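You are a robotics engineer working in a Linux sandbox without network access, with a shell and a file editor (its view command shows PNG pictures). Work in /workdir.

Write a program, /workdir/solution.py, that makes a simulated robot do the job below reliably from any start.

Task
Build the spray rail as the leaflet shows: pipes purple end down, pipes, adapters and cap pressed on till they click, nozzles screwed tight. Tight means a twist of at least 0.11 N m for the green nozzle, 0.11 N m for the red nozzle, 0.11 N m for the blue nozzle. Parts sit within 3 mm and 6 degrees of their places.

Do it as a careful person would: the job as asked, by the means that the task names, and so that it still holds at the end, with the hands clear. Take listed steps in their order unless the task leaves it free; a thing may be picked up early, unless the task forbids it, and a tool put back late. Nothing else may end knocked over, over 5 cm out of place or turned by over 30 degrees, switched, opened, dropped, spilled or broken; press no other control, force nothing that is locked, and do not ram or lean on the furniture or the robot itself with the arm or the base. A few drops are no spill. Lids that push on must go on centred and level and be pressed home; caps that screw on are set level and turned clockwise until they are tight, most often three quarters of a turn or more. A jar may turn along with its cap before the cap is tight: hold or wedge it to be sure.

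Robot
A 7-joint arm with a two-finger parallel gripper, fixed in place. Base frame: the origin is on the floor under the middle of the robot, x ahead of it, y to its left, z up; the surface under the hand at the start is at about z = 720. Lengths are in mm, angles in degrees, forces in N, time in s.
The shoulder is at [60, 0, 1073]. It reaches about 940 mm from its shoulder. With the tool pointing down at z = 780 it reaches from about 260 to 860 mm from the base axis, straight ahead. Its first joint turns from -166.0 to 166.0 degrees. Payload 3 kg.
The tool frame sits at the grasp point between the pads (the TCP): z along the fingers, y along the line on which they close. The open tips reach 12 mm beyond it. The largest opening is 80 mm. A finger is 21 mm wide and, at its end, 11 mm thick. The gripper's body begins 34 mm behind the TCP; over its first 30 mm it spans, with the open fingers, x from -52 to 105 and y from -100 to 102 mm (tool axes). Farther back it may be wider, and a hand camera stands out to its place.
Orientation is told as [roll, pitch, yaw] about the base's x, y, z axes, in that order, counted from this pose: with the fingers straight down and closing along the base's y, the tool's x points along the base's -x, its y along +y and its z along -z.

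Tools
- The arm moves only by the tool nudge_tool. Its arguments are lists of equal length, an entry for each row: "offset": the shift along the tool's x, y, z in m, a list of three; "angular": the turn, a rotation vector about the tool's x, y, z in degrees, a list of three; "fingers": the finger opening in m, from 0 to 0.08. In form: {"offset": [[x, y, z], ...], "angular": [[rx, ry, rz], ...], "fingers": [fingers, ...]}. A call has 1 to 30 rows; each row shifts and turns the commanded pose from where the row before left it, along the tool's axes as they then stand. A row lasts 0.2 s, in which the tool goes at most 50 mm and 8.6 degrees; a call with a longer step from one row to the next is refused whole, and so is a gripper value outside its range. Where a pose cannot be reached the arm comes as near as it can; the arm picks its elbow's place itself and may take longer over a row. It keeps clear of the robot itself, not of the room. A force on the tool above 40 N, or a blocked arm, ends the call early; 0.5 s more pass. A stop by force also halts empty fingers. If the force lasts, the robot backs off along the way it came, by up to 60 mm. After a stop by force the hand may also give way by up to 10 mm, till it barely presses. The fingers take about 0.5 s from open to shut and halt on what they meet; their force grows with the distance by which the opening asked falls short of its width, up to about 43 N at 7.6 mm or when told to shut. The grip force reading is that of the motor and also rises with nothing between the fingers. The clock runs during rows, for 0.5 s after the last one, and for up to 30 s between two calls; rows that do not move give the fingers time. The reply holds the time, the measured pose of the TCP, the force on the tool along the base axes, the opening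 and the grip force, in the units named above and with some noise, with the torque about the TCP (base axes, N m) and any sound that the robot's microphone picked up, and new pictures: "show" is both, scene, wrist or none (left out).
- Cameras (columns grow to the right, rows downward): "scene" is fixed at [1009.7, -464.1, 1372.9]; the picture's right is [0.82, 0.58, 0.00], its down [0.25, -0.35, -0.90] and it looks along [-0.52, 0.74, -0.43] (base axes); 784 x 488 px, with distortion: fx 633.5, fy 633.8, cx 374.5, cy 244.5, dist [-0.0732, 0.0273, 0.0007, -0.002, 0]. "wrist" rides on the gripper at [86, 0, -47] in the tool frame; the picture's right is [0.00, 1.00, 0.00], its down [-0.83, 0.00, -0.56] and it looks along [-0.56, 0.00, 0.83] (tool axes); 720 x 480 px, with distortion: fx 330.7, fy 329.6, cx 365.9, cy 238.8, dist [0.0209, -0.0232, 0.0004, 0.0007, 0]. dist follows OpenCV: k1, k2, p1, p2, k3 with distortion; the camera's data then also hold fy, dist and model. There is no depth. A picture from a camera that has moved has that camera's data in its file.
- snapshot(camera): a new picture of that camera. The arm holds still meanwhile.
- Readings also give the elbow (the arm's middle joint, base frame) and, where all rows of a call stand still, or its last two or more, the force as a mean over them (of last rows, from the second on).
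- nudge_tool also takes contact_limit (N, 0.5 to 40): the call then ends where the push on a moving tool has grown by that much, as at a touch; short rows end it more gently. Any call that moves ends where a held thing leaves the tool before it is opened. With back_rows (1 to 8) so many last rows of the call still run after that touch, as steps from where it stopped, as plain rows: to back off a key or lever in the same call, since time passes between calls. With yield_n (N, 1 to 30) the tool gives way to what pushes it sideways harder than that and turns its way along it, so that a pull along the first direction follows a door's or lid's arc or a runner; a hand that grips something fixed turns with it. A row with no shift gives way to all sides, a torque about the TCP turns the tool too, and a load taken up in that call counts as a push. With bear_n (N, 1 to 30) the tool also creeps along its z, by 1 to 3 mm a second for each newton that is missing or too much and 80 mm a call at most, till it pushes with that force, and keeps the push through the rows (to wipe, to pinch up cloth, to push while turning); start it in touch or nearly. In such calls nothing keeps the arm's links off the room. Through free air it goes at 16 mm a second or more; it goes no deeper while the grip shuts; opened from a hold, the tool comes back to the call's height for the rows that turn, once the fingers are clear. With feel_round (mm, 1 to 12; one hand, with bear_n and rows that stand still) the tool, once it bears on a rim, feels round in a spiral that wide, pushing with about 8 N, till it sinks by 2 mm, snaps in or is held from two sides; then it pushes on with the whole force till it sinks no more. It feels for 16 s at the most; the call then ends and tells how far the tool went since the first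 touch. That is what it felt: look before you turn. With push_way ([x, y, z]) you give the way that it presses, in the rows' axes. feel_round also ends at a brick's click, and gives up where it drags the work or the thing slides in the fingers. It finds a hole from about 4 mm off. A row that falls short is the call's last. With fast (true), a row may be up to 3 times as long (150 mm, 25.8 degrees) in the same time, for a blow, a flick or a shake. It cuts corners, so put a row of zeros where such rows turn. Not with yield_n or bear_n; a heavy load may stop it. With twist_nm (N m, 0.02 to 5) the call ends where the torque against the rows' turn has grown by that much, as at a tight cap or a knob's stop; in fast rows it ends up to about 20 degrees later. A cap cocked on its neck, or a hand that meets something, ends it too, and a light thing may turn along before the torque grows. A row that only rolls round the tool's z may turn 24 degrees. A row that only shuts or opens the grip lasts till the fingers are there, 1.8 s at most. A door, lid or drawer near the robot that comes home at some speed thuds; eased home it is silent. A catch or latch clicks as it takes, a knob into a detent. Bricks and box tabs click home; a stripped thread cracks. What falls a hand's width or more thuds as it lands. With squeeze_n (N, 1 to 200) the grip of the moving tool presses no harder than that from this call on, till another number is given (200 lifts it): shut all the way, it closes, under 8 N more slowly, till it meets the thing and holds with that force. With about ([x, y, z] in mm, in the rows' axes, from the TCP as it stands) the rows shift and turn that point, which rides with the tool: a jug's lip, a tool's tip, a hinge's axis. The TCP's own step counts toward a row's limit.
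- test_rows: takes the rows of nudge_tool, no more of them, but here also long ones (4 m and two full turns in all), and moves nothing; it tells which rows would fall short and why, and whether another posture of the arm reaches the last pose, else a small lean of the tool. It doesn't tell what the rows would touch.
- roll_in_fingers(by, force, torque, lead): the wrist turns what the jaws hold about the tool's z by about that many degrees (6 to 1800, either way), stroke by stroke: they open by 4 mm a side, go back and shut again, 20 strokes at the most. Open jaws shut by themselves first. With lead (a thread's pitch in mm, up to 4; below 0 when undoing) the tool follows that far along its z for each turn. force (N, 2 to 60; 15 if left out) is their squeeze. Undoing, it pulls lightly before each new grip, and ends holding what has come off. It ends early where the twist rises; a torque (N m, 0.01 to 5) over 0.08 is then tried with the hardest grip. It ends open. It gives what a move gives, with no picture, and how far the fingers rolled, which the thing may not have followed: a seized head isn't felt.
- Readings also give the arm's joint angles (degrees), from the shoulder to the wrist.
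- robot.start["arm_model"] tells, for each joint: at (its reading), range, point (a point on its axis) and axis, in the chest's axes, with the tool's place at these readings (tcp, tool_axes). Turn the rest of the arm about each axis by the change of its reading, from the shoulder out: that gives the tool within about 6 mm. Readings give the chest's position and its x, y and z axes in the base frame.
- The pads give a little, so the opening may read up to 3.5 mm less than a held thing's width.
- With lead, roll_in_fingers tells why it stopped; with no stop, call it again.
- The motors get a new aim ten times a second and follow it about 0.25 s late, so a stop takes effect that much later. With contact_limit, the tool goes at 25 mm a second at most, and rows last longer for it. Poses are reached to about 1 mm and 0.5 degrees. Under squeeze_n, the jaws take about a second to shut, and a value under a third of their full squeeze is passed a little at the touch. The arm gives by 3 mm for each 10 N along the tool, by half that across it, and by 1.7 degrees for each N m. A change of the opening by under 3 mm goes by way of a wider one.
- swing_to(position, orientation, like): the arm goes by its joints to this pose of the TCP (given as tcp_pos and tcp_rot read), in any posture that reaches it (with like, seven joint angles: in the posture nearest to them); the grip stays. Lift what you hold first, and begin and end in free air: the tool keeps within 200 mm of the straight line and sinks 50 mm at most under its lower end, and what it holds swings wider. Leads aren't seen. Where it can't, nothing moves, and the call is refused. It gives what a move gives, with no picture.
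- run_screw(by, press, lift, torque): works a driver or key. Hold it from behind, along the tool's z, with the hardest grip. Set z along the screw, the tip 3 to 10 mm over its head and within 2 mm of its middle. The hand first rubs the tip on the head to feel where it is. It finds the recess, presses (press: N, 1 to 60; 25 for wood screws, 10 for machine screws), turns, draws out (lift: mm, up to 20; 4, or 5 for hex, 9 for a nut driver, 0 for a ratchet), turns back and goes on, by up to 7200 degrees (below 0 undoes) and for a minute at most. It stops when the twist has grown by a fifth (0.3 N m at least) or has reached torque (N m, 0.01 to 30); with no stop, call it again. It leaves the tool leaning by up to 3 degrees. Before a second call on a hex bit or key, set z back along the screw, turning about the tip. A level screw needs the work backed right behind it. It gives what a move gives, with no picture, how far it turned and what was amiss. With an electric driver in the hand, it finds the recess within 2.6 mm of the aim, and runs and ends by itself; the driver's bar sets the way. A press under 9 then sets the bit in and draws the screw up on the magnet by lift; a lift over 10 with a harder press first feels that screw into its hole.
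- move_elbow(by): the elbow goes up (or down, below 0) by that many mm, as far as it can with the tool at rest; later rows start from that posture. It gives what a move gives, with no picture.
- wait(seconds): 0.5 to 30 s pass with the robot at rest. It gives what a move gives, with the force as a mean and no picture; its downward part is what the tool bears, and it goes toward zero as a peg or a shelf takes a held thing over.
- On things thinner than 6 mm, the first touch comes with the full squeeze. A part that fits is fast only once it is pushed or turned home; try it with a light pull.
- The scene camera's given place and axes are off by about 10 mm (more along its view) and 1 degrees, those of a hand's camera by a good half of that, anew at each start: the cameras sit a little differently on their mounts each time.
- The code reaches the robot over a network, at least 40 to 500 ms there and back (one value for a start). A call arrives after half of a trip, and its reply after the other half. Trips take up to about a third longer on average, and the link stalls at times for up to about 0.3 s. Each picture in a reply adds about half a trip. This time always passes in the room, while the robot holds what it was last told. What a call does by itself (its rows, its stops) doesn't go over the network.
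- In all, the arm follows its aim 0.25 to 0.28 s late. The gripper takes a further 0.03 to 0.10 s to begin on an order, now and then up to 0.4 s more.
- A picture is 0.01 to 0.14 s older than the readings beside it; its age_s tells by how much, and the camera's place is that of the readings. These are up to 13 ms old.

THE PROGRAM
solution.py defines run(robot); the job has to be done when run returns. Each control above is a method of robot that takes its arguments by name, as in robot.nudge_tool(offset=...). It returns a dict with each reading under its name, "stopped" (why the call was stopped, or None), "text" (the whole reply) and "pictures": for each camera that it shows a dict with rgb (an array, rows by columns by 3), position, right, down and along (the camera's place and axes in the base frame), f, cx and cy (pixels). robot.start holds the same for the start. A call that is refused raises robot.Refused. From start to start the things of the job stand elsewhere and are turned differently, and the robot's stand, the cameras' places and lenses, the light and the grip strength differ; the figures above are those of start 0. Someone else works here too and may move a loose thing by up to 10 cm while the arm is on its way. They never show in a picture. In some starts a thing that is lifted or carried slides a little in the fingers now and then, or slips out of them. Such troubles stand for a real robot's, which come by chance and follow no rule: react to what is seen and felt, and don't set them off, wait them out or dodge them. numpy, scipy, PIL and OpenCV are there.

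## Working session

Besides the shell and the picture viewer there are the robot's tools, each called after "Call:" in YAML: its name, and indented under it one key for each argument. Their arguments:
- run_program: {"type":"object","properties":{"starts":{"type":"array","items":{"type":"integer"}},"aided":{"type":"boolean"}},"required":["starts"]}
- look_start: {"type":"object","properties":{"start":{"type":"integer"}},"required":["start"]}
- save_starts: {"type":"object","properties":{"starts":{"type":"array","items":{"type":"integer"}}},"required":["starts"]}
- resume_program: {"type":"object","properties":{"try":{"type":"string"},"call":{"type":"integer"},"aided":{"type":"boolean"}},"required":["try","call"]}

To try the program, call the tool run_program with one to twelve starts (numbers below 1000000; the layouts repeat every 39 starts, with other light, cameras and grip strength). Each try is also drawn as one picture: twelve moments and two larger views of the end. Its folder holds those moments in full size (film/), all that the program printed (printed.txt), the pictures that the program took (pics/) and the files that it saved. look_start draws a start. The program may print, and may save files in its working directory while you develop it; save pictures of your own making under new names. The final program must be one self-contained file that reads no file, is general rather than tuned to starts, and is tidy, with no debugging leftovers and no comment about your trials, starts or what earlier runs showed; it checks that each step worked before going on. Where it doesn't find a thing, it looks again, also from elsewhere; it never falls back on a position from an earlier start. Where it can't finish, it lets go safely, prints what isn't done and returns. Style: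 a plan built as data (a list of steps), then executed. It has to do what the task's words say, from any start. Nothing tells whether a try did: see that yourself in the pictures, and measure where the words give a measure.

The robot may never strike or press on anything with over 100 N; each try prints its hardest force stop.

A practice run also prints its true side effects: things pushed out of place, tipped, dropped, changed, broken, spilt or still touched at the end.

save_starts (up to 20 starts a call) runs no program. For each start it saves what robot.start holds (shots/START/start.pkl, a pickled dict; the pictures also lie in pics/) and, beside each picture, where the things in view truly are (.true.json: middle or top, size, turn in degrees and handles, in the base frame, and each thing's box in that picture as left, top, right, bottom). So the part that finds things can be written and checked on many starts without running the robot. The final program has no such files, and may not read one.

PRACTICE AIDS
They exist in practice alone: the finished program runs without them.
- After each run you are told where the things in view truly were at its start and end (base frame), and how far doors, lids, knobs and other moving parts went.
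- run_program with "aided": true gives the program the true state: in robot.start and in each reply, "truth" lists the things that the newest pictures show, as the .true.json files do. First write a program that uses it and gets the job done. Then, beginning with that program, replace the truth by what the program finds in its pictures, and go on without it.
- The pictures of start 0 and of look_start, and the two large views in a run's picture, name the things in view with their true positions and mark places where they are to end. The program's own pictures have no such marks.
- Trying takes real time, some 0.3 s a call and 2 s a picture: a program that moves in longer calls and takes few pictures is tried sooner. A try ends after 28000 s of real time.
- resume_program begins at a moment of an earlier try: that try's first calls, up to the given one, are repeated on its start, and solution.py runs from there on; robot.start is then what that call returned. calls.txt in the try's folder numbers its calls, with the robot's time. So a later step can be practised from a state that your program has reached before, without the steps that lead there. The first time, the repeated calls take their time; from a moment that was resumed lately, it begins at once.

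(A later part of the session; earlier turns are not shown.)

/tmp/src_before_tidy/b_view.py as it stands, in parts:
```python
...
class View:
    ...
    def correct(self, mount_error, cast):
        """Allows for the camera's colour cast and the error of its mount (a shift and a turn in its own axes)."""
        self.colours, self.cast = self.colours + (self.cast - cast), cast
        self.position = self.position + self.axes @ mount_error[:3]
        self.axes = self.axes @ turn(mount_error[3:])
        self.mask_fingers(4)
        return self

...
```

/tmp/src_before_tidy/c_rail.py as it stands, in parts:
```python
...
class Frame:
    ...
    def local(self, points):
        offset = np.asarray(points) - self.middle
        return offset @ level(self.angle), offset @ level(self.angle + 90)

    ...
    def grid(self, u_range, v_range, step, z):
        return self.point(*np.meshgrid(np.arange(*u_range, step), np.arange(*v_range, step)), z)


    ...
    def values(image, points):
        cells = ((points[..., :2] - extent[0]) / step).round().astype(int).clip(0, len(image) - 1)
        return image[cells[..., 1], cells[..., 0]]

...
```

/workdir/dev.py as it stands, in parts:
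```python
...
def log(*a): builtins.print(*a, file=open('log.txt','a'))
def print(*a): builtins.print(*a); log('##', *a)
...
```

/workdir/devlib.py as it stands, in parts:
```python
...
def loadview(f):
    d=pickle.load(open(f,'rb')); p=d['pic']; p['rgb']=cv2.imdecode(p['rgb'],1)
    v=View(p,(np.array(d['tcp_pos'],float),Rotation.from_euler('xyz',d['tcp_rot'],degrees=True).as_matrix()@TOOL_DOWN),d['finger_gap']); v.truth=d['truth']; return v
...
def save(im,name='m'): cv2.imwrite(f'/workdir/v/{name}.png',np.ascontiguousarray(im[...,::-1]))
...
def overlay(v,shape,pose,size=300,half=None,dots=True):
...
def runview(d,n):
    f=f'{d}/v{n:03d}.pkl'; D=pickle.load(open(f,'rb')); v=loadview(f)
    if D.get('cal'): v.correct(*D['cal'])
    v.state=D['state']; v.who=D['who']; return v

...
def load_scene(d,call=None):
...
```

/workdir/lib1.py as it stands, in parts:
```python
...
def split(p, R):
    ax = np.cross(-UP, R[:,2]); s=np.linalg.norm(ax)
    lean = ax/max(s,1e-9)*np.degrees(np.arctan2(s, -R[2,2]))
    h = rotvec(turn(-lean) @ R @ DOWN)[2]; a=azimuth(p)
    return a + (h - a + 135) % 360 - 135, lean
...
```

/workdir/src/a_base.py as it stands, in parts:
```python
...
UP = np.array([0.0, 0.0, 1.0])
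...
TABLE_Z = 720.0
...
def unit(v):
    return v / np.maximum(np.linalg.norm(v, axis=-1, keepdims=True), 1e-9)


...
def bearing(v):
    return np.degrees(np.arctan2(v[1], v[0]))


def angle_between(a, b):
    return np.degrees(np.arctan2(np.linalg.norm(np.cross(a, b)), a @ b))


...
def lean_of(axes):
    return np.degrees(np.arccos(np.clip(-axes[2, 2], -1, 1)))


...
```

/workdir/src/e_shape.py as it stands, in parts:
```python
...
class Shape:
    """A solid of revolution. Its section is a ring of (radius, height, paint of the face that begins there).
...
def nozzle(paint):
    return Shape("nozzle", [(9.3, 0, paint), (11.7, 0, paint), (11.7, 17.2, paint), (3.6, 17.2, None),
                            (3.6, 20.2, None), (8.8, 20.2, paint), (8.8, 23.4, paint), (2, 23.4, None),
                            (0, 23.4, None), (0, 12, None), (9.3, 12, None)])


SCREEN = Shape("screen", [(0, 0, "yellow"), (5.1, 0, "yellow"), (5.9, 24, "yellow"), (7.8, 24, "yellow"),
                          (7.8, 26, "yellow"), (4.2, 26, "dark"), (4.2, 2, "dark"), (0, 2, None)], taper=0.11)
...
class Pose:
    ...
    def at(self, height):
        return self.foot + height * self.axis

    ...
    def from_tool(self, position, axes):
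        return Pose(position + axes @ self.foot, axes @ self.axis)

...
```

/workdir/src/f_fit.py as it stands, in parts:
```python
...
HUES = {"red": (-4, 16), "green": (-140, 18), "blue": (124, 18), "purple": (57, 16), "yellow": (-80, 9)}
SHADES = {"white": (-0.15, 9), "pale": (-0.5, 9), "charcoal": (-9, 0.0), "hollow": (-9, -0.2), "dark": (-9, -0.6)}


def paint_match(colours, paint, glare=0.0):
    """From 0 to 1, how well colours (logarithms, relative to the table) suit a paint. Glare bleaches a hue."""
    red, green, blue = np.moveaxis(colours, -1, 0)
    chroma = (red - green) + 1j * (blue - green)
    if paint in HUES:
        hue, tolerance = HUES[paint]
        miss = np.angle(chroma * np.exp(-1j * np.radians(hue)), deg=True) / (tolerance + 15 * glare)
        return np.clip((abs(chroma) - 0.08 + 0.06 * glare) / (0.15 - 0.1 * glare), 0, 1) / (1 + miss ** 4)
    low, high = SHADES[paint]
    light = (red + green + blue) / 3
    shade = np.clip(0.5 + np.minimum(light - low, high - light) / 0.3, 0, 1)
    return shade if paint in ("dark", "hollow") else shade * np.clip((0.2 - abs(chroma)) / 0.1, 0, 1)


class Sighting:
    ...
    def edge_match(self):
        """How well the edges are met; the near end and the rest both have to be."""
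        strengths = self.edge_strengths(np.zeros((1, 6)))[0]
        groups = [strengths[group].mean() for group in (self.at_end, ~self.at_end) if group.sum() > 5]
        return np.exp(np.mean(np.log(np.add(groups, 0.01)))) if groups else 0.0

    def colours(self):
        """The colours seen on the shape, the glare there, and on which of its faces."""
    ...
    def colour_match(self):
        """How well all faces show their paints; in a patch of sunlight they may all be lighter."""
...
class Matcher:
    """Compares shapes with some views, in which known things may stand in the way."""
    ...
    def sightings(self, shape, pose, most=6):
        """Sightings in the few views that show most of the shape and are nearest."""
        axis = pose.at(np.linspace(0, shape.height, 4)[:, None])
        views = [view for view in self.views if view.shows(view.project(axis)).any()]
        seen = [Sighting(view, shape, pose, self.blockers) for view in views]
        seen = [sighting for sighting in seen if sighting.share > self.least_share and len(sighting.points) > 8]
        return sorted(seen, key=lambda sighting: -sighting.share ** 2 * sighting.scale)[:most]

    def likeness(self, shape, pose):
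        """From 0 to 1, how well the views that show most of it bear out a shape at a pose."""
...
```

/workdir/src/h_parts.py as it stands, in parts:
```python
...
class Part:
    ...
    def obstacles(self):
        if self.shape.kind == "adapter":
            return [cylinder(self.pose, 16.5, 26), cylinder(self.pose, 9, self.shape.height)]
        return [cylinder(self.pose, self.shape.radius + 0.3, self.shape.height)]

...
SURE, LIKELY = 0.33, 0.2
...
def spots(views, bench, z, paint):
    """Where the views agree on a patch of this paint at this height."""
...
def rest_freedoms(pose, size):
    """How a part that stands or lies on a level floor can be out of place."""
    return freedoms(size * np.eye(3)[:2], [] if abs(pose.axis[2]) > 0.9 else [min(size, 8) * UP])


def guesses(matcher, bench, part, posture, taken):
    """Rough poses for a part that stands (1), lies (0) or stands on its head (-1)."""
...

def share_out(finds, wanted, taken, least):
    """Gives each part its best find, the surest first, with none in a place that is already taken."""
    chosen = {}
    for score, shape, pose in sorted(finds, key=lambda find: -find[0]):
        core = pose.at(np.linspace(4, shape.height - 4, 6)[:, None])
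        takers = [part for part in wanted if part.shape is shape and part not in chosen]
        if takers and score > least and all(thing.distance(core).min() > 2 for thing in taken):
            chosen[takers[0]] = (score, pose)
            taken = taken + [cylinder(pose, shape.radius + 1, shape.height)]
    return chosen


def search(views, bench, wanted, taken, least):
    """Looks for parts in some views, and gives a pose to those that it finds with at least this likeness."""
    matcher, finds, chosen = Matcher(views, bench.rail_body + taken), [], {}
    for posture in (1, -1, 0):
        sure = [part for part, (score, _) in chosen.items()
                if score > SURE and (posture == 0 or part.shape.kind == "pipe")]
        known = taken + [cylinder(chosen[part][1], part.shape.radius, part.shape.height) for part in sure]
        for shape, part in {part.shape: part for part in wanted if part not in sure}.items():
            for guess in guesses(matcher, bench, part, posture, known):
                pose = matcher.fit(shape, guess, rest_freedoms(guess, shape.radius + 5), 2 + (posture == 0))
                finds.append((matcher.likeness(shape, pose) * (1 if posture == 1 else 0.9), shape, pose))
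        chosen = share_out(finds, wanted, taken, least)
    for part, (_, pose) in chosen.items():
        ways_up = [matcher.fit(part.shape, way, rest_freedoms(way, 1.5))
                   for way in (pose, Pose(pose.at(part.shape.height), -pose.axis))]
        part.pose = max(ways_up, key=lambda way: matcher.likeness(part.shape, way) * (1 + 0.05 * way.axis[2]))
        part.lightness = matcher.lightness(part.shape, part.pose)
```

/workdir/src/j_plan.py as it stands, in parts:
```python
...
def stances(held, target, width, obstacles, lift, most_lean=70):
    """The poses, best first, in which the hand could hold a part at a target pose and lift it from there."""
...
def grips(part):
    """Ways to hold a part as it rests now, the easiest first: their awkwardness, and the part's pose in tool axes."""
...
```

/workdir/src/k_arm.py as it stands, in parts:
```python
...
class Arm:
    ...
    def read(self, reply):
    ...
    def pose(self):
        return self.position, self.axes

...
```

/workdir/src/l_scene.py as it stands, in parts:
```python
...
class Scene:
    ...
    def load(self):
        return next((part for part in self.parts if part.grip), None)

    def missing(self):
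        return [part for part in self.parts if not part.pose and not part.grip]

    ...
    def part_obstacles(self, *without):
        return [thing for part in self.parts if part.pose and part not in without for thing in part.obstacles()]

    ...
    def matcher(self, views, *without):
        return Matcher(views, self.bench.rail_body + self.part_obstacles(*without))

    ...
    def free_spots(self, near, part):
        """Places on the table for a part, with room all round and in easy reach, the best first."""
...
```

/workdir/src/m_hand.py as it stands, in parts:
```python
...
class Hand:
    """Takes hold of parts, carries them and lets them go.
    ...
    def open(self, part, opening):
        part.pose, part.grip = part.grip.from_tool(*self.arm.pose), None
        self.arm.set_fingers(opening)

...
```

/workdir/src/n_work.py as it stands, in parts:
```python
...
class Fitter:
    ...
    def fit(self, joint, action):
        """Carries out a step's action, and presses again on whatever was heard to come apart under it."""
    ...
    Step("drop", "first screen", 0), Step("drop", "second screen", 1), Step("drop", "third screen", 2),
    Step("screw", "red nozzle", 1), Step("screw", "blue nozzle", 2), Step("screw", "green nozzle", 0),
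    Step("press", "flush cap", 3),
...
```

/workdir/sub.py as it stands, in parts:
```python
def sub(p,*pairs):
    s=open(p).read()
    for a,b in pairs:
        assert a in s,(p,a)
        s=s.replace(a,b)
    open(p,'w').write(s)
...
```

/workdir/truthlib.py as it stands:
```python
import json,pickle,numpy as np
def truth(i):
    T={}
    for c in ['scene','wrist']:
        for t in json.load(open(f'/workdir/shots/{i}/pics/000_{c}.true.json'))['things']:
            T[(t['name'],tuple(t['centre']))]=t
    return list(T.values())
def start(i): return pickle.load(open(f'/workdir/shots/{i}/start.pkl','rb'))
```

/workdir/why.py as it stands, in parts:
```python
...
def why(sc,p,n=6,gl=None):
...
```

```bash
cd /workdir; cat > t.py <<'E'
from why import *
sc,parts=load_scene('033_start55',290)
v=runview('/workdir/runs/033_start55',223)
p=parts['first screen']
vs=[runview('/workdir/runs/033_start55',n) for n in (220,221,222)]
p.pose=None; sc.search(vs,SURE); print(p.pose, bearing(p.pose.axis), sc.bench.rail.local(p.middle))
why(sc,p,12)
h=Hand(sc.arm,sc)
print(sc.free_spots(p.middle,p))
obs=sc.obstacles(p)
for c,g in grips(p):
    s=stances(g,p.pose,16,obs,130)
    if s: print(round(c),g.foot,round(angle_between(g.axis,-UP)*np.sign(g.axis[0])),[ (round(x.cost),round(lean_of(x.axes))) for x in s])
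E
python t.py
```

```text
Pose(foot=array([225.8 , 490.09, 725.17]), axis=array([ 0.9 , -0.42,  0.11])) -24.741249999999997 (np.float64(-95.39716858999093), np.float64(-103.86918234929652))
first screen [-108. -108.] axis [ 0.9  -0.42  0.11] cols: min clear reach cost lean heading slant
   [ -2.  12.   6.  11. -23. -80.] [10. -0. 12.] table[0. 0.] [-10. -25.  12.]
   [ -2.  12.   6.  11. 157.  80.] [-10.   0.  12.] table[0. 0.] [10. 25. 12.]
   [ -2.  11.   7.  12. -24. -90.] [12. -0. 10.] table[0. 0.] [ 10. -25.  12.]
   [ -2.  13.   7.  12. 156.  90.] [-12.   0.  10.] table[0. 0.] [-10.  25.  12.]
   [  -4.   10.   13.   19.  -25. -100.] [14. -0.  8.] table[0. 0.] [ 11. -25.  12.]
   [ -4.  14.  13.  19. 155. 100.] [-14.   0.   8.] table[0. 0.] [-11.  24.  12.]
   [ -5. 110.  40.  46. 155. 130.] [-13.   0.   2.] manifold1 [  27. -100.  -34.]
   [ -5. 110.  39.  46. 155. 130.] [-11.   0.  -0.] manifold0 [  16. -100.  -34.]
   [  -5.    9.   20.   28.  -26. -110.] [15. -0.  5.] table[0. 0.] [ 10. -25.  12.]
   [ -5.  23.  20.  28. 154. 110.] [-15.   0.   5.] table[0. 0.] [-10.  25.  12.]
   [ -5.  11.   5.  11. -23. -80.] [11. -0.  9.] table[0. 0.] [-10. -25.  12.]
   [ -5.  11.   5.  11. 157.  80.] [-11.   0.   9.] table[0. 0.] [10. 25. 12.]
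[array([210.17, 429.85, 720.  ]), array([507.35,  48.16, 720.  ]), array([379.96, 260.23, 720.  ]), array([634.56, 175.5 , 720.  ])]
```

```bash
cd /workdir; rm -f v/m.png; grep -n "snap\|SEARCH" runs/033_start55/log.txt | sed -n '225,250p' | cut -c1-60 | tr '\n' ' '; cat > t.py <<'E'
from why import *
sc,parts=load_scene('033_start55',290)
pose=Pose(np.array([225.8 , 490.09, 725.17]),unit(np.array([ 0.9 , -0.42,  0.11])))
ims=[]
for n in range(220,232):
    v=runview('/workdir/runs/033_start55',n)
    m=sc.matcher([v]); ss=m.sightings(SCREEN,pose)
    if ss: print(n,'share %.2f scale %.2f edge %.2f col %.2f'%(ss[0].share,ss[0].scale,ss[0].edge_match(),ss[0].colour_match()))
    ims.append(overlay(v,SCREEN,pose,200,dots=False))
save(grid(ims,6))
E
python t.py
```

```text
884:   snap 194 887:   snap 195 890:   snap 196 891:   SEARCH cpu 6 missing [] 899:   snap 197 903:   snap 198 907:   snap 199 908:   SEARCH cpu 18 missing ['first screen'] 912:   snap 200 915:   snap 201 918:   snap 202 922:   snap 203 925:   snap 204 928:   snap 205 931:   snap 206 934:   snap 207 937:   snap 208 940:   snap 209 941:   SEARCH cpu 41 missing ['first screen'] 944:   snap 210 947:   snap 211 950:   snap 212 953:   snap 213 956:   snap 214 959:   snap 215 962:   snap 216 220 share 1.00 scale 0.99 edge 0.39 col 1.01
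222 share 0.76 scale 0.79 edge 0.41 col 0.99
223 share 1.00 scale 0.93 edge 0.33 col 1.01
224 share 1.00 scale 0.96 edge 0.36 col 1.00
225 share 1.00 scale 0.95 edge 0.40 col 1.02
226 share 1.00 scale 0.82 edge 0.34 col 0.92
227 share 1.00 scale 0.83 edge 0.31 col 1.01
228 share 1.00 scale 0.95 edge 0.39 col 0.95
229 share 1.00 scale 0.84 edge 0.35 col 0.96
230 share 1.00 scale 0.66 edge 0.43 col 1.02
231 share 1.00 scale 0.64 edge 0.46 col 1.02
```

View /workdir/v/m.png

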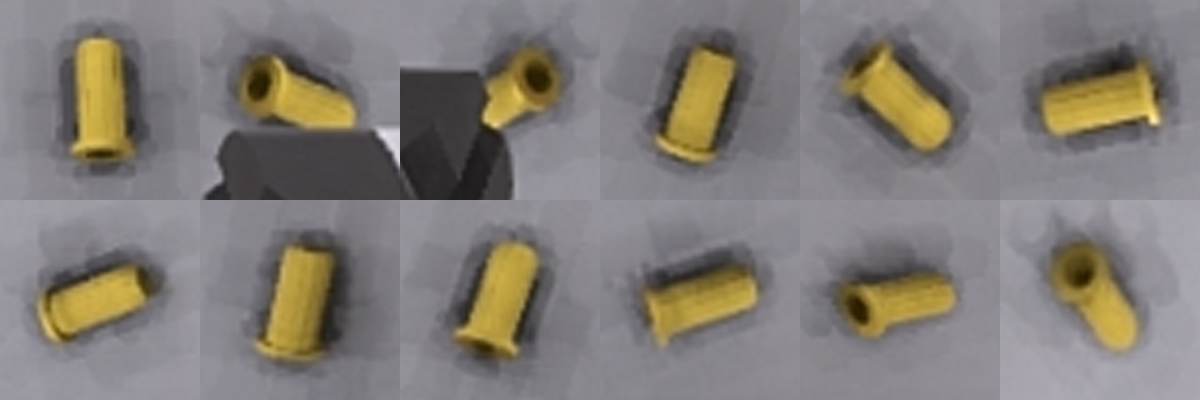

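```bash
cd /workdir; cat > t.py <<'E'
from why import *
sc,parts=load_scene('033_start55',290)
pose=Pose(np.array([225.8 , 490.09, 725.17]),unit(np.array([ 0.9 , -0.42,  0.11])))
vs=[runview('/workdir/runs/033_start55',n) for n in range(223,226)]
p=parts['first screen']; p.pose=None
m=sc.matcher(vs); taken=sc.part_obstacles()
print(m.likeness(SCREEN,pose))
for posture in (1,-1,0):
    for g in guesses(m,sc.bench,p,posture,taken):
        f=m.fit(SCREEN,g,rest_freedoms(g,SCREEN.radius+5),2+(posture==0))
        print(posture,g.at(13),round(bearing(g.axis)),'->',f.at(13),round(bearing(f.axis)),round(m.likeness(SCREEN,f),2))
E
python t.py
```

```text
0.38143640167802645
1 [241.97 482.9  733.  ] 0 -> [234.18 482.15 733.  ] 0 0.05
1 [379.87 440.54 733.  ] 0 -> [368.74 433.76 733.  ] 0 0.01
1 [394.02 426.4  751.  ] 0 -> [387.62 417.87 751.  ] 0 0.01
1 [473.67 237.29 741.  ] 0 -> [475.75 224.49 741.  ] 0 0.02
-1 [241.97 482.9  733.  ] -180 -> [229.17 487.16 733.  ] 0 0.12
-1 [ 45.7  565.89 743.  ] -180 -> [ 42.82 564.5  743.  ] 0 0.03
-1 [379.87 440.54 751.  ] -180 -> [371.34 432.01 751.  ] 0 0.01
-1 [379.87 440.54 733.  ] -180 -> [369.63 428.64 733.  ] 0 0.0
-1 [394.02 426.4  751.  ] -180 -> [399.68 420.75 751.  ] 0 0.03
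-1 [394.02 426.4  733.  ] -180 -> [383.78 415.27 733.  ] 0 0.0
-1 [204.77 633.14 743.  ] -180 -> [191.07 624.56 743.  ] 0 0.02
0 [241.47 483.76 726.59] 120 -> [233.16 485.74 726.59] 132 0.09
0 [241.26 483.6  726.59] 135 -> [233.58 486.74 726.59] 147 0.1
0 [241.11 483.39 726.59] 150 -> [234.95 485.64 726.59] 156 0.19
0 [241.01 483.15 726.59] 165 -> [235.3  485.4  726.59] 158 0.21
0 [240.97 482.9  726.59] 180 -> [234.77 484.56 726.59] 168 0.16
0 [241.01 482.64 726.59] -165 -> [234.22 487.45 726.59] -177 0.08
0 [ 41.39 567.65 736.59] 0 -> [ 45.66 562.26 736.59] -8 0.01
0 [ 41.36 567.91 736.59] 15 -> [ 42.97 555.11 736.59] 9 0.01
0 [ 41.26 568.15 736.59] 30 -> [ 53.57 571.93 736.59] 33 0.02
0 [ 41.1  568.35 736.59] 45 -> [ 53.04 572.13 736.59] 37 0.02
0 [ 40.9  568.51 736.59] 60 -> [ 55.71 567.65 736.59] 48 0.02
0 [ 41.36 567.39 736.59] -15 -> [ 45.89 562.64 736.59] -9 0.01
0 [ 41.39 567.65 726.59] 0 -> [ 38.25 559.97 726.59] -2 0.01
0 [ 41.36 567.91 726.59] 15 -> [ 41.67 553.9  726.59] 17 0.01
0 [ 41.26 568.15 726.59] 30 -> [ 46.38 570.71 726.59] 36 0.02
0 [ 41.1  568.35 726.59] 45 -> [ 46.54 570.91 726.59] 37 0.02
0 [ 40.9  568.51 726.59] 60 -> [ 56.12 563.85 726.59] 54 0.02
0 [ 40.66 568.61 726.59] 75 -> [ 55.56 563.8  726.59] 77 0.02
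0 [ 40.4  566.66 726.59] -90 -> [ 55.62 559.56 726.59] -85 0.02
0 [ 41.26 567.15 726.59] -30 -> [ 47.28 576.63 726.59] -32 0.01
0 [ 41.36 567.39 726.59] -15 -> [ 38.49 562.27 726.59] -9 0.01
0 [381.38 443.27 744.59] 105 -> [394.41 456.59 744.59] 111 0.0
0 [381.14 443.17 744.59] 120 -> [394.91 456.94 744.59] 116 0.0
0 [380.94 443.01 744.59] 135 -> [368.88 430.85 744.59] 134 0.01
0 [380.78 442.81 744.59] 150 -> [392.09 444.07 744.59] 145 0.01
0 [380.68 442.57 744.59] 165 -> [392.96 447.35 744.59] 159 0.01
0 [380.65 442.31 744.59] 180 -> [389.18 456.08 744.59] 174 0.01
0 [380.68 442.05 744.59] -165 -> [374.5  440.44 744.59] -153 0.01
0 [380.78 441.81 744.59] -150 -> [384.56 430.02 744.59] -150 0.01
0 [380.94 441.61 744.59] -135 -> [381.8  431.16 744.59] -136 0.01
0 [381.14 441.45 744.59] -120 -> [386.38 428.16 744.59] -114 0.01
0 [381.38 441.35 744.59] -105 -> [386.62 427.54 744.59] -117 0.01
0 [381.64 441.31 744.59] -90 -> [391.56 453.25 744.59] -82 0.01
0 [381.9  441.35 744.59] -75 -> [395.93 450.52 744.59] -69 0.01
0 [382.14 441.45 744.59] -60 -> [393.67 450.5  744.59] -56 0.01
0 [382.34 441.61 744.59] -45 -> [389.27 455.15 744.59] -55 0.01
0 [382.5  441.81 744.59] -30 -> [389.16 448.47 744.59] -35 0.01
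0 [382.6  442.05 744.59] -15 -> [389.86 455.82 744.59] -5 0.0
0 [205.76 636.67 736.59] 0 -> [209.72 624.46 736.59] 1 0.0
0 [205.73 636.93 736.59] 15 -> [210.53 623.82 736.59] 3 0.0
0 [205.63 637.17 736.59] 30 -> [213.45 623.48 736.59] 29 0.0
0 [205.47 637.38 736.59] 45 -> [208.93 638.73 736.59] 49 0.02
0 [205.26 637.54 736.59] 60 -> [217.58 648.2  736.59] 62 0.01
0 [205.02 637.64 736.59] 75 -> [219.09 647.29 736.59] 71 0.01
0 [203.81 636.42 736.59] -165 -> [191.01 642.93 736.59] -158 0.01
0 [203.91 636.18 736.59] -150 -> [190.79 646.42 736.59] -155 0.01
0 [204.06 635.97 736.59] -135 -> [190.74 647.76 736.59] -147 0.01
0 [204.27 635.81 736.59] -120 -> [216.06 624.18 736.59] -132 0.01
0 [204.51 635.71 736.59] -105 -> [216.79 634.07 736.59] -101 0.0
0 [204.77 635.68 736.59] -90 -> [191.48 632.38 736.59] -79 0.01
0 [205.02 635.71 736.59] -75 -> [190.12 631.8  736.59] -77 0.01
0 [205.26 635.81 736.59] -60 -> [191.84 638.06 736.59] -50 0.03
0 [205.47 635.97 736.59] -45 -> [191.46 637.9  736.59] -53 0.03
0 [205.63 636.18 736.59] -30 -> [207.02 623.11 736.59] -40 0.01
0 [ 76.74 592.42 736.59] 0 -> [ 81.75 588.9  736.59] 2 0.02
0 [ 76.7  592.67 736.59] 15 -> [ 79.96 590.06 736.59] 18 0.02
0 [ 76.6  592.91 736.59] 30 -> [ 91.42 597.06 736.59] 22 0.02
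0 [ 76.45 593.12 736.59] 45 -> [ 80.23 605.43 736.59] 37 0.0
0 [ 74.78 592.16 736.59] -165 -> [ 86.46 578.84 736.59] -161 0.02
0 [ 74.88 591.92 736.59] -150 -> [ 86.82 577.1  736.59] -153 0.01
0 [ 75.04 591.71 736.59] -135 -> [ 78.18 579.18 736.59] -123 0.02
0 [ 75.25 591.56 736.59] -120 -> [ 75.73 582.28 736.59] -111 0.02
0 [ 75.49 591.46 736.59] -105 -> [ 75.97 582.18 736.59] -113 0.02
0 [ 75.74 591.42 736.59] -90 -> [ 71.1  584.01 736.59] -102 0.01
0 [476.3  232.49 734.59] 30 -> [478.38 219.69 734.59] 28 0.02
0 [475.69 232.95 734.59] 75 -> [477.38 219.42 734.59] 71 0.02
0 [475.44 232.98 734.59] 90 -> [471.45 220.91 734.59] 100 0.02
0 [475.18 232.95 734.59] 105 -> [486.29 222.62 734.59] 111 0.01
0 [474.94 232.85 734.59] 120 -> [486.05 219.66 734.59] 123 0.02
0 [474.73 232.69 734.59] 135 -> [485.63 219.89 734.59] 123 0.02
0 [474.58 232.49 734.59] 150 -> [490.4  217.78 734.59] 141 0.02
0 [474.48 232.25 734.59] 165 -> [480.09 216.42 734.59] 175 0.03
0 [452.47 209.99 734.59] 90 -> [466.39 197.58 734.59] 83 0.02
0 [452.21 209.96 734.59] 105 -> [452.21 203.22 734.59] 97 0.02
0 [451.97 209.86 734.59] 120 -> [457.59 203.12 734.59] 126 0.02
0 [451.76 209.7  734.59] 135 -> [458.16 202.52 734.59] 126 0.02
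0 [272.85 631.9  744.59] 150 -> [265.93 627.37 744.59] 145 0.01
0 [272.75 631.66 744.59] 165 -> [272.23 632.19 744.59] 164 0.01
0 [272.72 631.41 744.59] 180 -> [272.2  631.67 744.59] 180 0.0
0 [272.75 631.15 744.59] -165 -> [272.23 630.63 744.59] -166 0.0
0 [272.85 630.91 744.59] -150 -> [264.32 637.31 744.59] -150 0.01
0 [273.01 630.7  744.59] -135 -> [269.   639.24 744.59] -135 0.01
0 [273.22 630.54 744.59] -120 -> [269.43 638.85 744.59] -129 0.01
0 [273.46 630.45 744.59] -105 -> [271.1  637.33 744.59] -117 0.01
```

```bash
cd /workdir; rm -f v/m.png; sed -n 825,890p runs/033_start54/log.txt | grep snap | tr '\n' ' '; cat > t.py <<'E'
from why import *
sc,parts=load_scene('033_start54',673)
N=len(glob.glob('/workdir/runs/033_start54/v[0-9]*.pkl'))
sh=parts['green nozzle'].shape
pose=Pose(np.array([735.8,532.5,743.4]),-UP); up=Pose(np.array([735.8,532.5,720]),UP)
ims=[]
for n in range(N-5,N+1):
    v=runview('/workdir/runs/033_start54',n)
    m=sc.matcher([v])
    for q in (pose,up):
        ss=m.sightings(sh,q)
        if ss: print(n,q.axis[2],'share %.2f scale %.2f edge %.2f col %.2f'%(ss[0].share,ss[0].scale,ss[0].edge_match(),ss[0].colour_match()))
    ims.append(overlay(v,sh,pose,200,dots=False))
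sc,parts=load_scene('033_start54',0)
for name in ('green nozzle','red nozzle'):
  p=parts[name]; k=0
  for n in range(2,12):
    v=runview('/workdir/runs/033_start54',n)
    ss=Matcher([v.correct(*sc.calibration)]).sightings(p.shape,p.pose)
    if ss and ss[0].share>.9 and k<6: ims.append(overlay(v,p.shape,p.pose,200,dots=False)); k+=1
save(grid(ims,6))
E
python t.py
```

```text
   snap 93    snap 94    snap 95    snap 96    snap 97    snap 98    snap 99    snap 100    snap 101    snap 102    snap 103    snap 104 111 -1.0 share 1.00 scale 0.96 edge 0.33 col 1.01
111 1.0 share 1.00 scale 0.96 edge 0.39 col 0.89
112 -1.0 share 1.00 scale 0.90 edge 0.41 col 1.02
112 1.0 share 1.00 scale 0.90 edge 0.44 col 0.93
113 -1.0 share 1.00 scale 1.05 edge 0.42 col 1.01
113 1.0 share 1.00 scale 1.05 edge 0.40 col 0.91
114 -1.0 share 1.00 scale 0.96 edge 0.32 col 1.02
114 1.0 share 1.00 scale 0.96 edge 0.39 col 0.90
115 -1.0 share 1.00 scale 0.90 edge 0.43 col 1.02
115 1.0 share 1.00 scale 0.90 edge 0.42 col 0.92
116 -1.0 share 1.00 scale 1.04 edge 0.38 col 1.00
116 1.0 share 1.00 scale 1.04 edge 0.36 col 0.92
```

View /workdir/v/m.png

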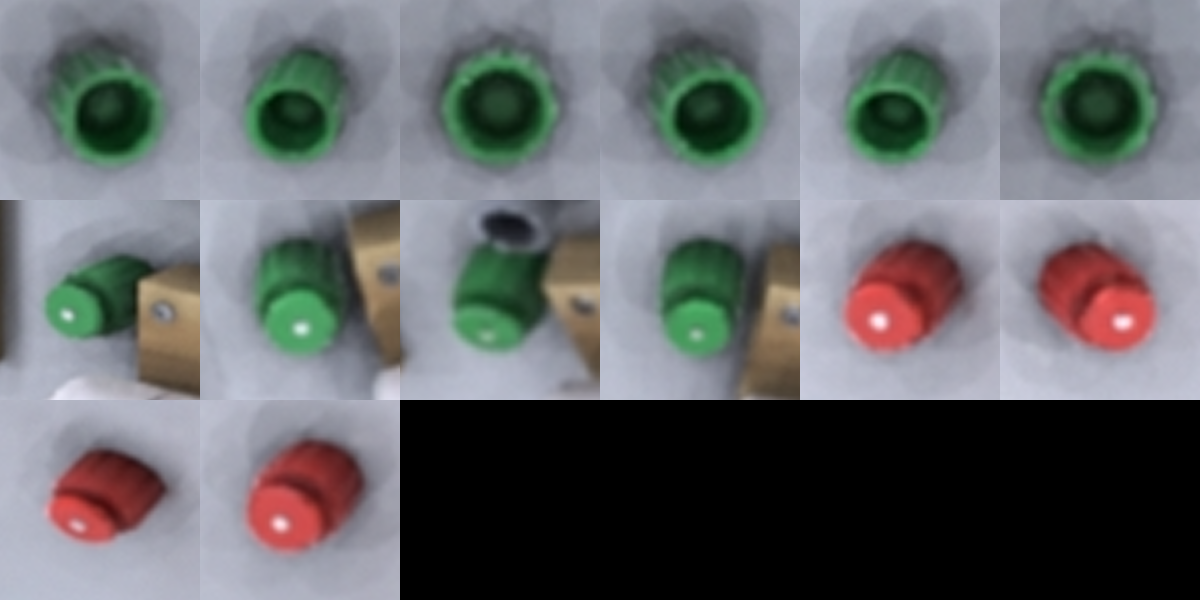

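```bash
cd /workdir; cat > t.py <<'E'
from why import *
import collections
res=collections.defaultdict(list)
dirs=sorted(glob.glob('/workdir/runs/03[123]_start*'))
for d in dirs:
    name=d.split('/')[-1]
    try: sc,parts=load_scene(name,0)
    except Exception as e: continue
    vs=[loadview(f'{d}/v{n:03d}.pkl').correct(*sc.calibration) for n in range(2,12)]
    for p in sc.parts:
        if p.pose and p.paint in HUES:
            m=sc.matcher(vs,p); L=collections.defaultdict(list)
            for s in m.sightings(p.shape,p.pose):
                c,g,f=s.colours()
                for k in np.unique(f):
                    if p.shape.paints[k] in HUES: L[k]+=list(c[f==k].mean(1))
            for k in L: res[(p.paint,p.shape.kind,int(k))].append(np.percentile(L[k],20))
for k in sorted(res): print(k,len(res[k]),np.percentile(res[k],[0,10,50,100]))
sc,parts=load_scene('033_start54',673); sh=parts['green nozzle'].shape
for n in (111,112,113):
    s=Matcher([runview('/workdir/runs/033_start54',n)]).sightings(sh,Pose(np.array([735.8,532.5,720]),UP))[0]
    c,g,f=s.colours(); print({int(k):np.percentile(c[f==k].mean(1),[20,50,80]) for k in np.unique(f)})
E
python t.py
```

```text
('blue', 'nozzle', 1) 24 [-1.2  -1.13 -1.05 -0.91]
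('blue', 'nozzle', 2) 24 [-1.1  -1.07 -1.01 -0.81]
('blue', 'nozzle', 5) 24 [-0.75 -0.69 -0.62 -0.45]
('blue', 'nozzle', 6) 24 [-0.49 -0.47 -0.41 -0.31]
('green', 'nozzle', 1) 24 [-1.26 -1.2  -1.15 -0.95]
('green', 'nozzle', 2) 24 [-1.31 -1.27 -1.2  -0.63]
('green', 'nozzle', 5) 24 [-0.88 -0.87 -0.72 -0.34]
('green', 'nozzle', 6) 24 [-0.63 -0.59 -0.53 -0.09]
('purple', 'adapter', 1) 24 [-1.13 -1.02 -0.91 -0.79]
('purple', 'adapter', 2) 24 [-0.76 -0.74 -0.69 -0.63]
('purple', 'adapter', 3) 24 [-0.94 -0.9  -0.8  -0.68]
('purple', 'pipe', 1) 96 [-1.16 -0.89 -0.77 -0.43]
('red', 'nozzle', 1) 24 [-1.31 -1.23 -1.13 -1.02]
('red', 'nozzle', 2) 24 [-1.35 -1.26 -1.16 -0.97]
('red', 'nozzle', 5) 24 [-0.89 -0.86 -0.73 -0.62]
('red', 'nozzle', 6) 24 [-0.64 -0.62 -0.53 -0.4 ]
('yellow', 'screen', 1) 72 [-1.17 -0.89 -0.76 -0.57]
('yellow', 'screen', 3) 72 [-0.85 -0.55 -0.37 -0.21]
('yellow', 'screen', 4) 72 [-0.28 -0.17 -0.11 -0.02]
{1: array([-0.86, -0.79, -0.68]), 2: array([-0.74, -0.67, -0.65]), 5: array([-1.12, -1.1 , -1.03]), 6: array([-1.93, -1.76, -1.47])}
{1: array([-0.88, -0.79, -0.67]), 2: array([-0.77, -0.7 , -0.65]), 5: array([-1.19, -1.11, -1.1 ]), 6: array([-1.71, -1.56, -1.39])}
{1: array([-0.64, -0.58, -0.54]), 2: array([-1.08, -0.9 , -0.78]), 5: array([-1.28, -1.25, -1.15]), 6: array([-1.79, -1.65, -1.47])}
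```

```bash
cd /workdir; cat > t2.py <<'E'
from why import *
import collections
old={p:nozzle(p) for p in ('red','green','blue')}
SHADES['lit']=(-1.3,9)
_pm=paint_match
def pm(colours,paint,glare=0.0):
    if paint=='lit':
        light=colours.mean(-1); return np.clip(0.5+(light+1.3)/0.3,0,1)
    return _pm(colours,paint,glare)
import devlib; devlib.paint_match=pm
new={paint:Shape("nozzle", [(9.3, 0, paint), (11.7, 0, paint), (11.7, 17.2, paint), (3.6, 17.2, None),
                            (3.6, 20.2, None), (8.8, 20.2, paint), (8.8, 23.4, paint), (2, 23.4, "lit"),
                            (0, 23.4, None), (0, 12, "dark"), (9.3, 12, None)]) for paint in old}
res=collections.defaultdict(list)
for d in sorted(glob.glob('/workdir/runs/032_start4*')):
    for f in sorted(glob.glob(d+'/v[0-9]*.pkl'))[12:]:
        D=pickle.load(open(f,'rb')); 
        if not D['state']: continue
        w=D['who'].split('<')[2]; v=None
        for paint in old:
            pose,grip,fitted=D['state'][paint+' nozzle']
            if w=='hover' and grip or w=='sight_part' and pose and not fitted and pose[0][2]>800:
                v=v or runview(d,int(f[-7:-4])); q=Pose(*grip).from_tool(*v.tool) if grip else Pose(*pose)
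                ss=Matcher([v],(),0.05).sightings(old[paint],q)
                if ss:
                    c,g,fa=ss[0].colours()
                    if (fa==6).any(): res[w].append(np.percentile(c[fa==6].mean(1),30))
for w in res: print(w,len(res[w]),np.percentile(res[w],[0,10,50,100]))
E
python t2.py
```

```text
sight_part 42 [-0.77 -0.73 -0.66 -0.43]
hover 24 [-0.88 -0.84 -0.74 -0.64]
```

```bash
cd /workdir; cp -r src /tmp/src_033; cat > t.py <<'E'
from sub import *
sub('src/e_shape.py',('''(8.8, 20.2, paint), (8.8, 23.4, paint), (2, 23.4, None),
                            (0, 23.4, None), (0, 12, None), (9.3, 12, None)])''','''(8.8, 20.2, paint), (8.8, 23.4, f"lit {paint}"), (2, 23.4, None),
                            (0, 23.4, None), (0, 12, "dark"), (9.3, 12, None)])'''))
sub('src/f_fit.py',('''SHADES = {"white": (-0.15, 9), "pale": (-0.5, 9), "charcoal": (-9, 0.0), "hollow": (-9, -0.2), "dark": (-9, -0.6)}
''','''GREYS = {"white": (-0.15, 9), "pale": (-0.5, 9), "charcoal": (-9, 0.0)}
SHADES = {"lit": (-1.3, 9), "hollow": (-9, -0.2), "dark": (-9, -0.6), **GREYS}
'''),('''    red, green, blue = np.moveaxis(colours, -1, 0)
    chroma =''','''    if " " in paint:
        return np.prod([paint_match(colours, word, glare) for word in paint.split()], 0)
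    red, green, blue = np.moveaxis(colours, -1, 0)
    chroma ='''),
('''    return shade if paint in ("dark", "hollow") else shade * np.clip((0.2 - abs(chroma)) / 0.1, 0, 1)''',
'''    return shade * np.clip((0.2 - abs(chroma)) / 0.1, 0, 1) if paint in GREYS else shade'''))
sub('src/h_parts.py',('''def share_out(''','''def turned_round(shape, pose):
    """A resting part's pose with its two ends swapped."""
    axis = pose.axis * [-1, -1, -1 if abs(pose.axis[2]) > 0.9 else 1]
    return Pose(pose.at(shape.height / 2) - shape.height / 2 * axis, axis)


def finds_near(matcher, shape, guess):
    """The fits near a rough pose, with their likeness. A promising one is also tried with its ends swapped."""
    pose, finds = matcher.fit(shape, guess, rest_freedoms(guess, shape.radius + 5), 2), []
    if matcher.likeness(shape, pose) > 0.08:
        for way in (pose, turned_round(shape, pose)):
            way = matcher.fit(shape, way, rest_freedoms(way, 4), 2)
            finds.append((matcher.likeness(shape, way) * (1 if way.tilt < 45 else 0.9), shape, way))
    return finds


def share_out('''),
('''                pose = matcher.fit(shape, guess, rest_freedoms(guess, shape.radius + 5), 2 + (posture == 0))
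                finds.append((matcher.likeness(shape, pose) * (1 if posture == 1 else 0.9), shape, pose))
''','''                finds += finds_near(matcher, shape, guess)
'''),
('''        ways_up = [matcher.fit(part.shape, way, rest_freedoms(way, 1.5))
                   for way in (pose, Pose(pose.at(part.shape.height), -pose.axis))]
        part.pose = max(ways_up, key=lambda way: matcher.likeness(part.shape, way) * (1 + 0.05 * way.axis[2]))
''','''        part.pose = matcher.fit(part.shape, pose, rest_freedoms(pose, 1.5))
'''),
('''    for posture in (1, -1, 0):
        sure = [part for part, (score, _) in chosen.items()
                if score > SURE and (posture == 0 or part.shape.kind == "pipe")]
''','''    for posture in (1, -1, 0):
        sure = [part for part, (score, _) in chosen.items() if score > SURE]
'''))
E
python t.py; cat > srch.py <<'E'
# regression of search on saved views: python srch.py survey|finds <glob>...
from why import *
import re
def judge(tag,sc,parts,truth,SC):
    out=[]
    for p in parts:
        key='screen' if 'screen' in p.name else p.name
        c=[t for t in truth if key in t['name'] and 'board' not in t['name']]
        if not p.pose: out.append(p.name+' MISSING'); continue
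        if not c: continue
        t=min(c,key=lambda t:np.linalg.norm(np.array(t['centre'])-p.middle)); e=np.linalg.norm(t['centre']-p.middle)
        if e>2.5 or abs(t['tilt']-p.pose.tilt)>8 or SC.get(p,1)<0.27 or len(parts)<4: out.append('%s %.2f err %.1f tilt %.0f/%.0f'%(p.name,SC.get(p,0),e,p.pose.tilt,t['tilt']))
    print(tag,out,flush=True)
import devlib
SC={}; _s=devlib.share_out
def so(*a):
    r=_s(*a); SC.clear(); SC.update({p:s for p,(s,_) in r.items()}); return r
devlib.share_out=so
for g in sys.argv[2:]:
  for d in sorted(glob.glob('/workdir/runs/'+g)):
    name=d.split('/')[-1]; sc,parts=load_scene(name,0)
    L=open(d+'/log.txt').read().split('\n'); snaps=[]; first=True; done=0
    for l in L:
        m=re.match(r'\s+snap (\d+)',l)
        if m: snaps.append(int(m[1]))
        if 'SEARCH' in l:
            t0=time.time()
            if first and sys.argv[1]=='survey':
                vs=[loadview(f'{d}/v{n:03d}.pkl').correct(*sc.calibration) for n in snaps[-10:]]
                truth={t['name']+str(t['centre']):t for v in vs for t in v.truth}.values()
                for p in sc.parts: p.pose=None
                sc.search(vs); judge(name+' %.0fs'%(time.time()-t0),sc,sc.parts,truth,SC); break
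            elif not first and len(snaps)>=3 and done<5:
                vs=[runview(d,n) for n in snaps[-3:]]
                if all('find' in v.who or 'listcomp' in v.who for v in vs) and len(snaps)<9:
                    for p in sc.parts: s=vs[-1].state[p.name]; p.pose=s[0] and Pose(*s[0]); p.grip=s[1] and Pose(*s[1]); p.fitted=s[2]
                    miss=sc.missing(); truth=[t for v in vs for t in v.truth]; done+=1
                    sc.search(vs,SURE); judge(name+' v%d %.0fs'%(snaps[-1],time.time()-t0),sc,miss,truth,SC)
            first=False; snaps=[]
        if 'CHECK' in l or 'HELD' in l or 'ABOVE' in l: snaps=[]
E
python srch.py survey '03[23]_start*' > /tmp/a.txt 2>&1 & python srch.py finds '033_start*' ; wait; cat /tmp/a.txt
```

```text
033_start50 v20 11s ['short riser 0.33 err 0.4 tilt 90/90']
033_start50 v45 11s ['stub pipe 0.39 err 0.9 tilt 90/90']
033_start50 v50 11s ['stub pipe 0.46 err 0.7 tilt 90/90']
033_start50 v63 11s ['medium riser 0.39 err 0.4 tilt 90/90']
033_start50 v84 2s ['black adapter 0.40 err 0.3 tilt 0/0']
033_start51 v27 6s ['short riser 0.37 err 0.6 tilt 90/90']
033_start51 v35 7s ['short riser 0.43 err 0.7 tilt 90/90']
033_start51 v38 7s ['short riser 0.40 err 0.6 tilt 90/90']
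033_start51 v47 10s ['short riser 0.45 err 1.0 tilt 90/90']
033_start53 v16 12s ['second screen MISSING']
033_start53 v41 29s ['short riser 0.43 err 0.4 tilt 90/90', 'second screen MISSING']
033_start53 v44 18s ['second screen MISSING']
033_start53 v109 8s ['second screen MISSING']
033_start53 v124 9s ['second screen 0.37 err 0.7 tilt 84/84']
033_start54 v73 1s ['red nozzle 0.53 err 0.9 tilt 0/0']
033_start54 v89 1s ['green nozzle 0.42 err 1.6 tilt 180/180']
033_start54 v92 1s ['green nozzle 0.37 err 1.3 tilt 180/180']
033_start54 v95 1s ['green nozzle 0.35 err 1.2 tilt 180/180']
033_start54 v98 1s ['green nozzle 0.38 err 1.2 tilt 180/180']
033_start55 v16 1s ['green nozzle 0.45 err 1.3 tilt 0/0']
033_start55 v33 1s ['medium riser 0.55 err 0.5 tilt 0/0']
033_start55 v54 11s ['first screen 0.40 err 0.9 tilt 84/84']
033_start55 v79 9s ['first screen 0.38 err 0.6 tilt 84/84']
033_start55 v82 19s ['first screen 0.34 err 0.9 tilt 84/84']
033_start56 v16 2s ['short riser 0.54 err 0.7 tilt 0/0']
033_start56 v45 53s ['grey adapter MISSING']
Still running in the background as job /tmp/bash_jobs.1000/d807a973d08e (pid 5295).
```

```bash
cd /workdir; tail -n +27 /tmp/bash_jobs.1000/d807a973d08e/stdout; cat /tmp/bash_jobs.1000/d807a973d08e/stderr
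```

```text
032_start39 28s []
032_start40 25s []
032_start42 30s []
032_start43 34s []
032_start44 35s []
032_start45 36s []
032_start46 41s ['short riser MISSING']
032_start47 61s []
032_start48 30s []
032_start49 28s []
033_start50 31s []
033_start51 51s ['short riser MISSING']
033_start53 31s []
033_start54 29s []
033_start55 32s []
033_start56 76s []
```

```bash
cd /workdir; rm -f v/m.png; grep -n "SEARCH\|short riser" runs/032_start46/log.txt | head -5 | cut -c1-150;  grep -n "SEARCH\|short riser" runs/033_start51/log.txt | head -5| cut -c1-150; cat > t.py <<'E'
from why import *
ims=[]
for name in ('032_start46','033_start51'):
    sc,parts=load_scene(name,0); p=parts['short riser']; d='/workdir/runs/'+name
    vs=[loadview(f'{d}/v{n:03d}.pkl').correct(*sc.calibration) for n in range(2,12)]
    print(name,p.pose,sc.bench.rail.local(p.pose.foot),[t for v in vs for t in v.truth if 'short' in t['name']][:1])
    m=sc.matcher(vs,*sc.parts); print('like',m.likeness(p.shape,p.pose),[(round(s.share,2),round(s.edge_match(),2),round(s.colour_match(),2)) for s in m.sightings(p.shape,p.pose)])
    print('spots',spots(vs,sc.bench,TABLE_Z+12,'purple')[:10,:2].round().tolist())
    for g in guesses(m,sc.bench,p,1,[]):
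        print(g.foot,[(round(f[0],2),f[2].foot.round(1),f[2].axis[2]) for f in finds_near(m,p.shape,g)])
    ims+=[overlay(s.view,p.shape,p.pose,200,dots=False) for s in m.sightings(p.shape,p.pose)]
    while len(ims)%6: ims.append(ims[0]*0)
save(grid(ims,6))
E
python t.py
```

```text
35:   SEARCH cpu 41 missing ['short riser']
80:   SEARCH cpu 2 missing []
81:     > short riser 0.54 [346.0, 607.1, 757.5] tilt 0 light -0.62
102:   SEARCH cpu 1 missing []
137:== STEP short riser call 118 real 19:35:28
35:   SEARCH cpu 54 missing ['short riser']
81:   SEARCH cpu 2 missing []
82:     > short riser 0.55 [422.0, 406.7, 757.5] tilt 0 light -0.47
84:== STEP short riser call 65 real 20:55:59
85:   PLAN short riser cpu 0.6 cost 4.1 grip [0.0, 0.0, 64.0] slant 0 easing 0 pick h90 lean 0 open 43 place h100 lean 0 open 43
032_start46 Pose(foot=array([345.99, 607.05, 720.  ]), axis=array([0., 0., 1.])) (np.float64(-203.8608614924962), np.float64(-41.13605937078218)) [{'name': 'short riser', 'centre': [346.0, 607.0, 757.0], 'size': [27.0, 27.0, 75.0], 'yaw': 34.0, 'tilt': 0, 'foot_top_z': [720.0, 795.0]}]
like 0.5096584566351661 [(np.float64(1.0), np.float64(0.57), np.float64(0.86)), (np.float64(0.97), np.float64(0.55), np.float64(0.89)), (np.float64(0.94), np.float64(0.55), np.float64(0.9)), (np.float64(1.0), np.float64(0.5), np.float64(0.9)), (np.float64(0.94), np.float64(0.6), np.float64(0.93)), (np.float64(0.9), np.float64(0.59), np.float64(0.57))]
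spots [[269.0, 775.0], [171.0, 689.0], [161.0, 713.0], [345.0, 689.0], [346.0, 595.0], [300.0, 376.0], [776.0, 827.0]]
[268.52 775.16 720.  ] [(np.float64(0.17), array([263.1, 787.4, 720. ]), np.float64(1.0)), (np.float64(0.02), array([263.1, 787.4, 795. ]), np.float64(-1.0))]
[171.31 688.52 720.  ] []
[160.7  713.27 720.  ] []
[344.55 688.56 730.  ] [(np.float64(0.14), array([343.7, 691.7, 730. ]), np.float64(1.0)), (np.float64(0.03), array([343.7, 691.7, 805. ]), np.float64(-1.0))]
[346.34 594.87 738.  ] [(np.float64(0.09), array([345.6, 607.1, 738. ]), np.float64(1.0)), (np.float64(0.04), array([345.6, 607.1, 813. ]), np.float64(-1.0))]
[300.44 375.66 720.  ] [(np.float64(0.12), array([290.2, 368.8, 720. ]), np.float64(1.0)), (np.float64(0.02), array([290.2, 368.8, 795. ]), np.float64(-1.0))]
[775.85 826.55 720.  ] []
033_start51 Pose(foot=array([422.04, 406.7 , 720.  ]), axis=array([0., 0., 1.])) (np.float64(-8.715577102079536), np.float64(-79.18388744187466)) [{'name': 'short riser', 'centre': [422.0, 406.0, 757.0], 'size': [27.0, 27.0, 75.0], 'yaw': -77.0, 'tilt': 0, 'foot_top_z': [720.0, 795.0]}]
like 0.5735799714658907 [(np.float64(1.0), np.float64(0.67), np.float64(1.02)), (np.float64(1.0), np.float64(0.62), np.float64(1.02)), (np.float64(1.0), np.float64(0.55), np.float64(0.94)), (np.float64(1.0), np.float64(0.5), np.float64(0.92)), (np.float64(1.0), np.float64(0.5), np.float64(0.83)), (np.float64(1.0), np.float64(0.5), np.float64(0.92))]
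spots [[331.0, 519.0], [329.0, 503.0], [299.0, 720.0], [488.0, 984.0], [617.0, 876.0], [371.0, 333.0], [532.0, 876.0], [315.0, 337.0], [417.0, 397.0], [414.0, 414.0]]
[330.78 518.76 720.  ] []
[329.   502.85 720.  ] []
[298.99 720.29 730.  ] [(np.float64(0.14), array([296. , 724.9, 730. ]), np.float64(1.0)), (np.float64(0.02), array([296. , 724.9, 805. ]), np.float64(-1.0))]
[617.21 875.81 720.  ] []
[371.4  333.14 720.  ] [(np.float64(0.16), array([379.8, 327.8, 720. ]), np.float64(1.0)), (np.float64(0.02), array([379.8, 327.8, 795. ]), np.float64(-1.0))]
[532.36 875.82 720.  ] []
[314.84 336.69 720.  ] [(np.float64(0.13), array([310.8, 347.6, 720. ]), np.float64(1.0)), (np.float64(0.03), array([310.8, 347.6, 795. ]), np.float64(-1.0))]
```

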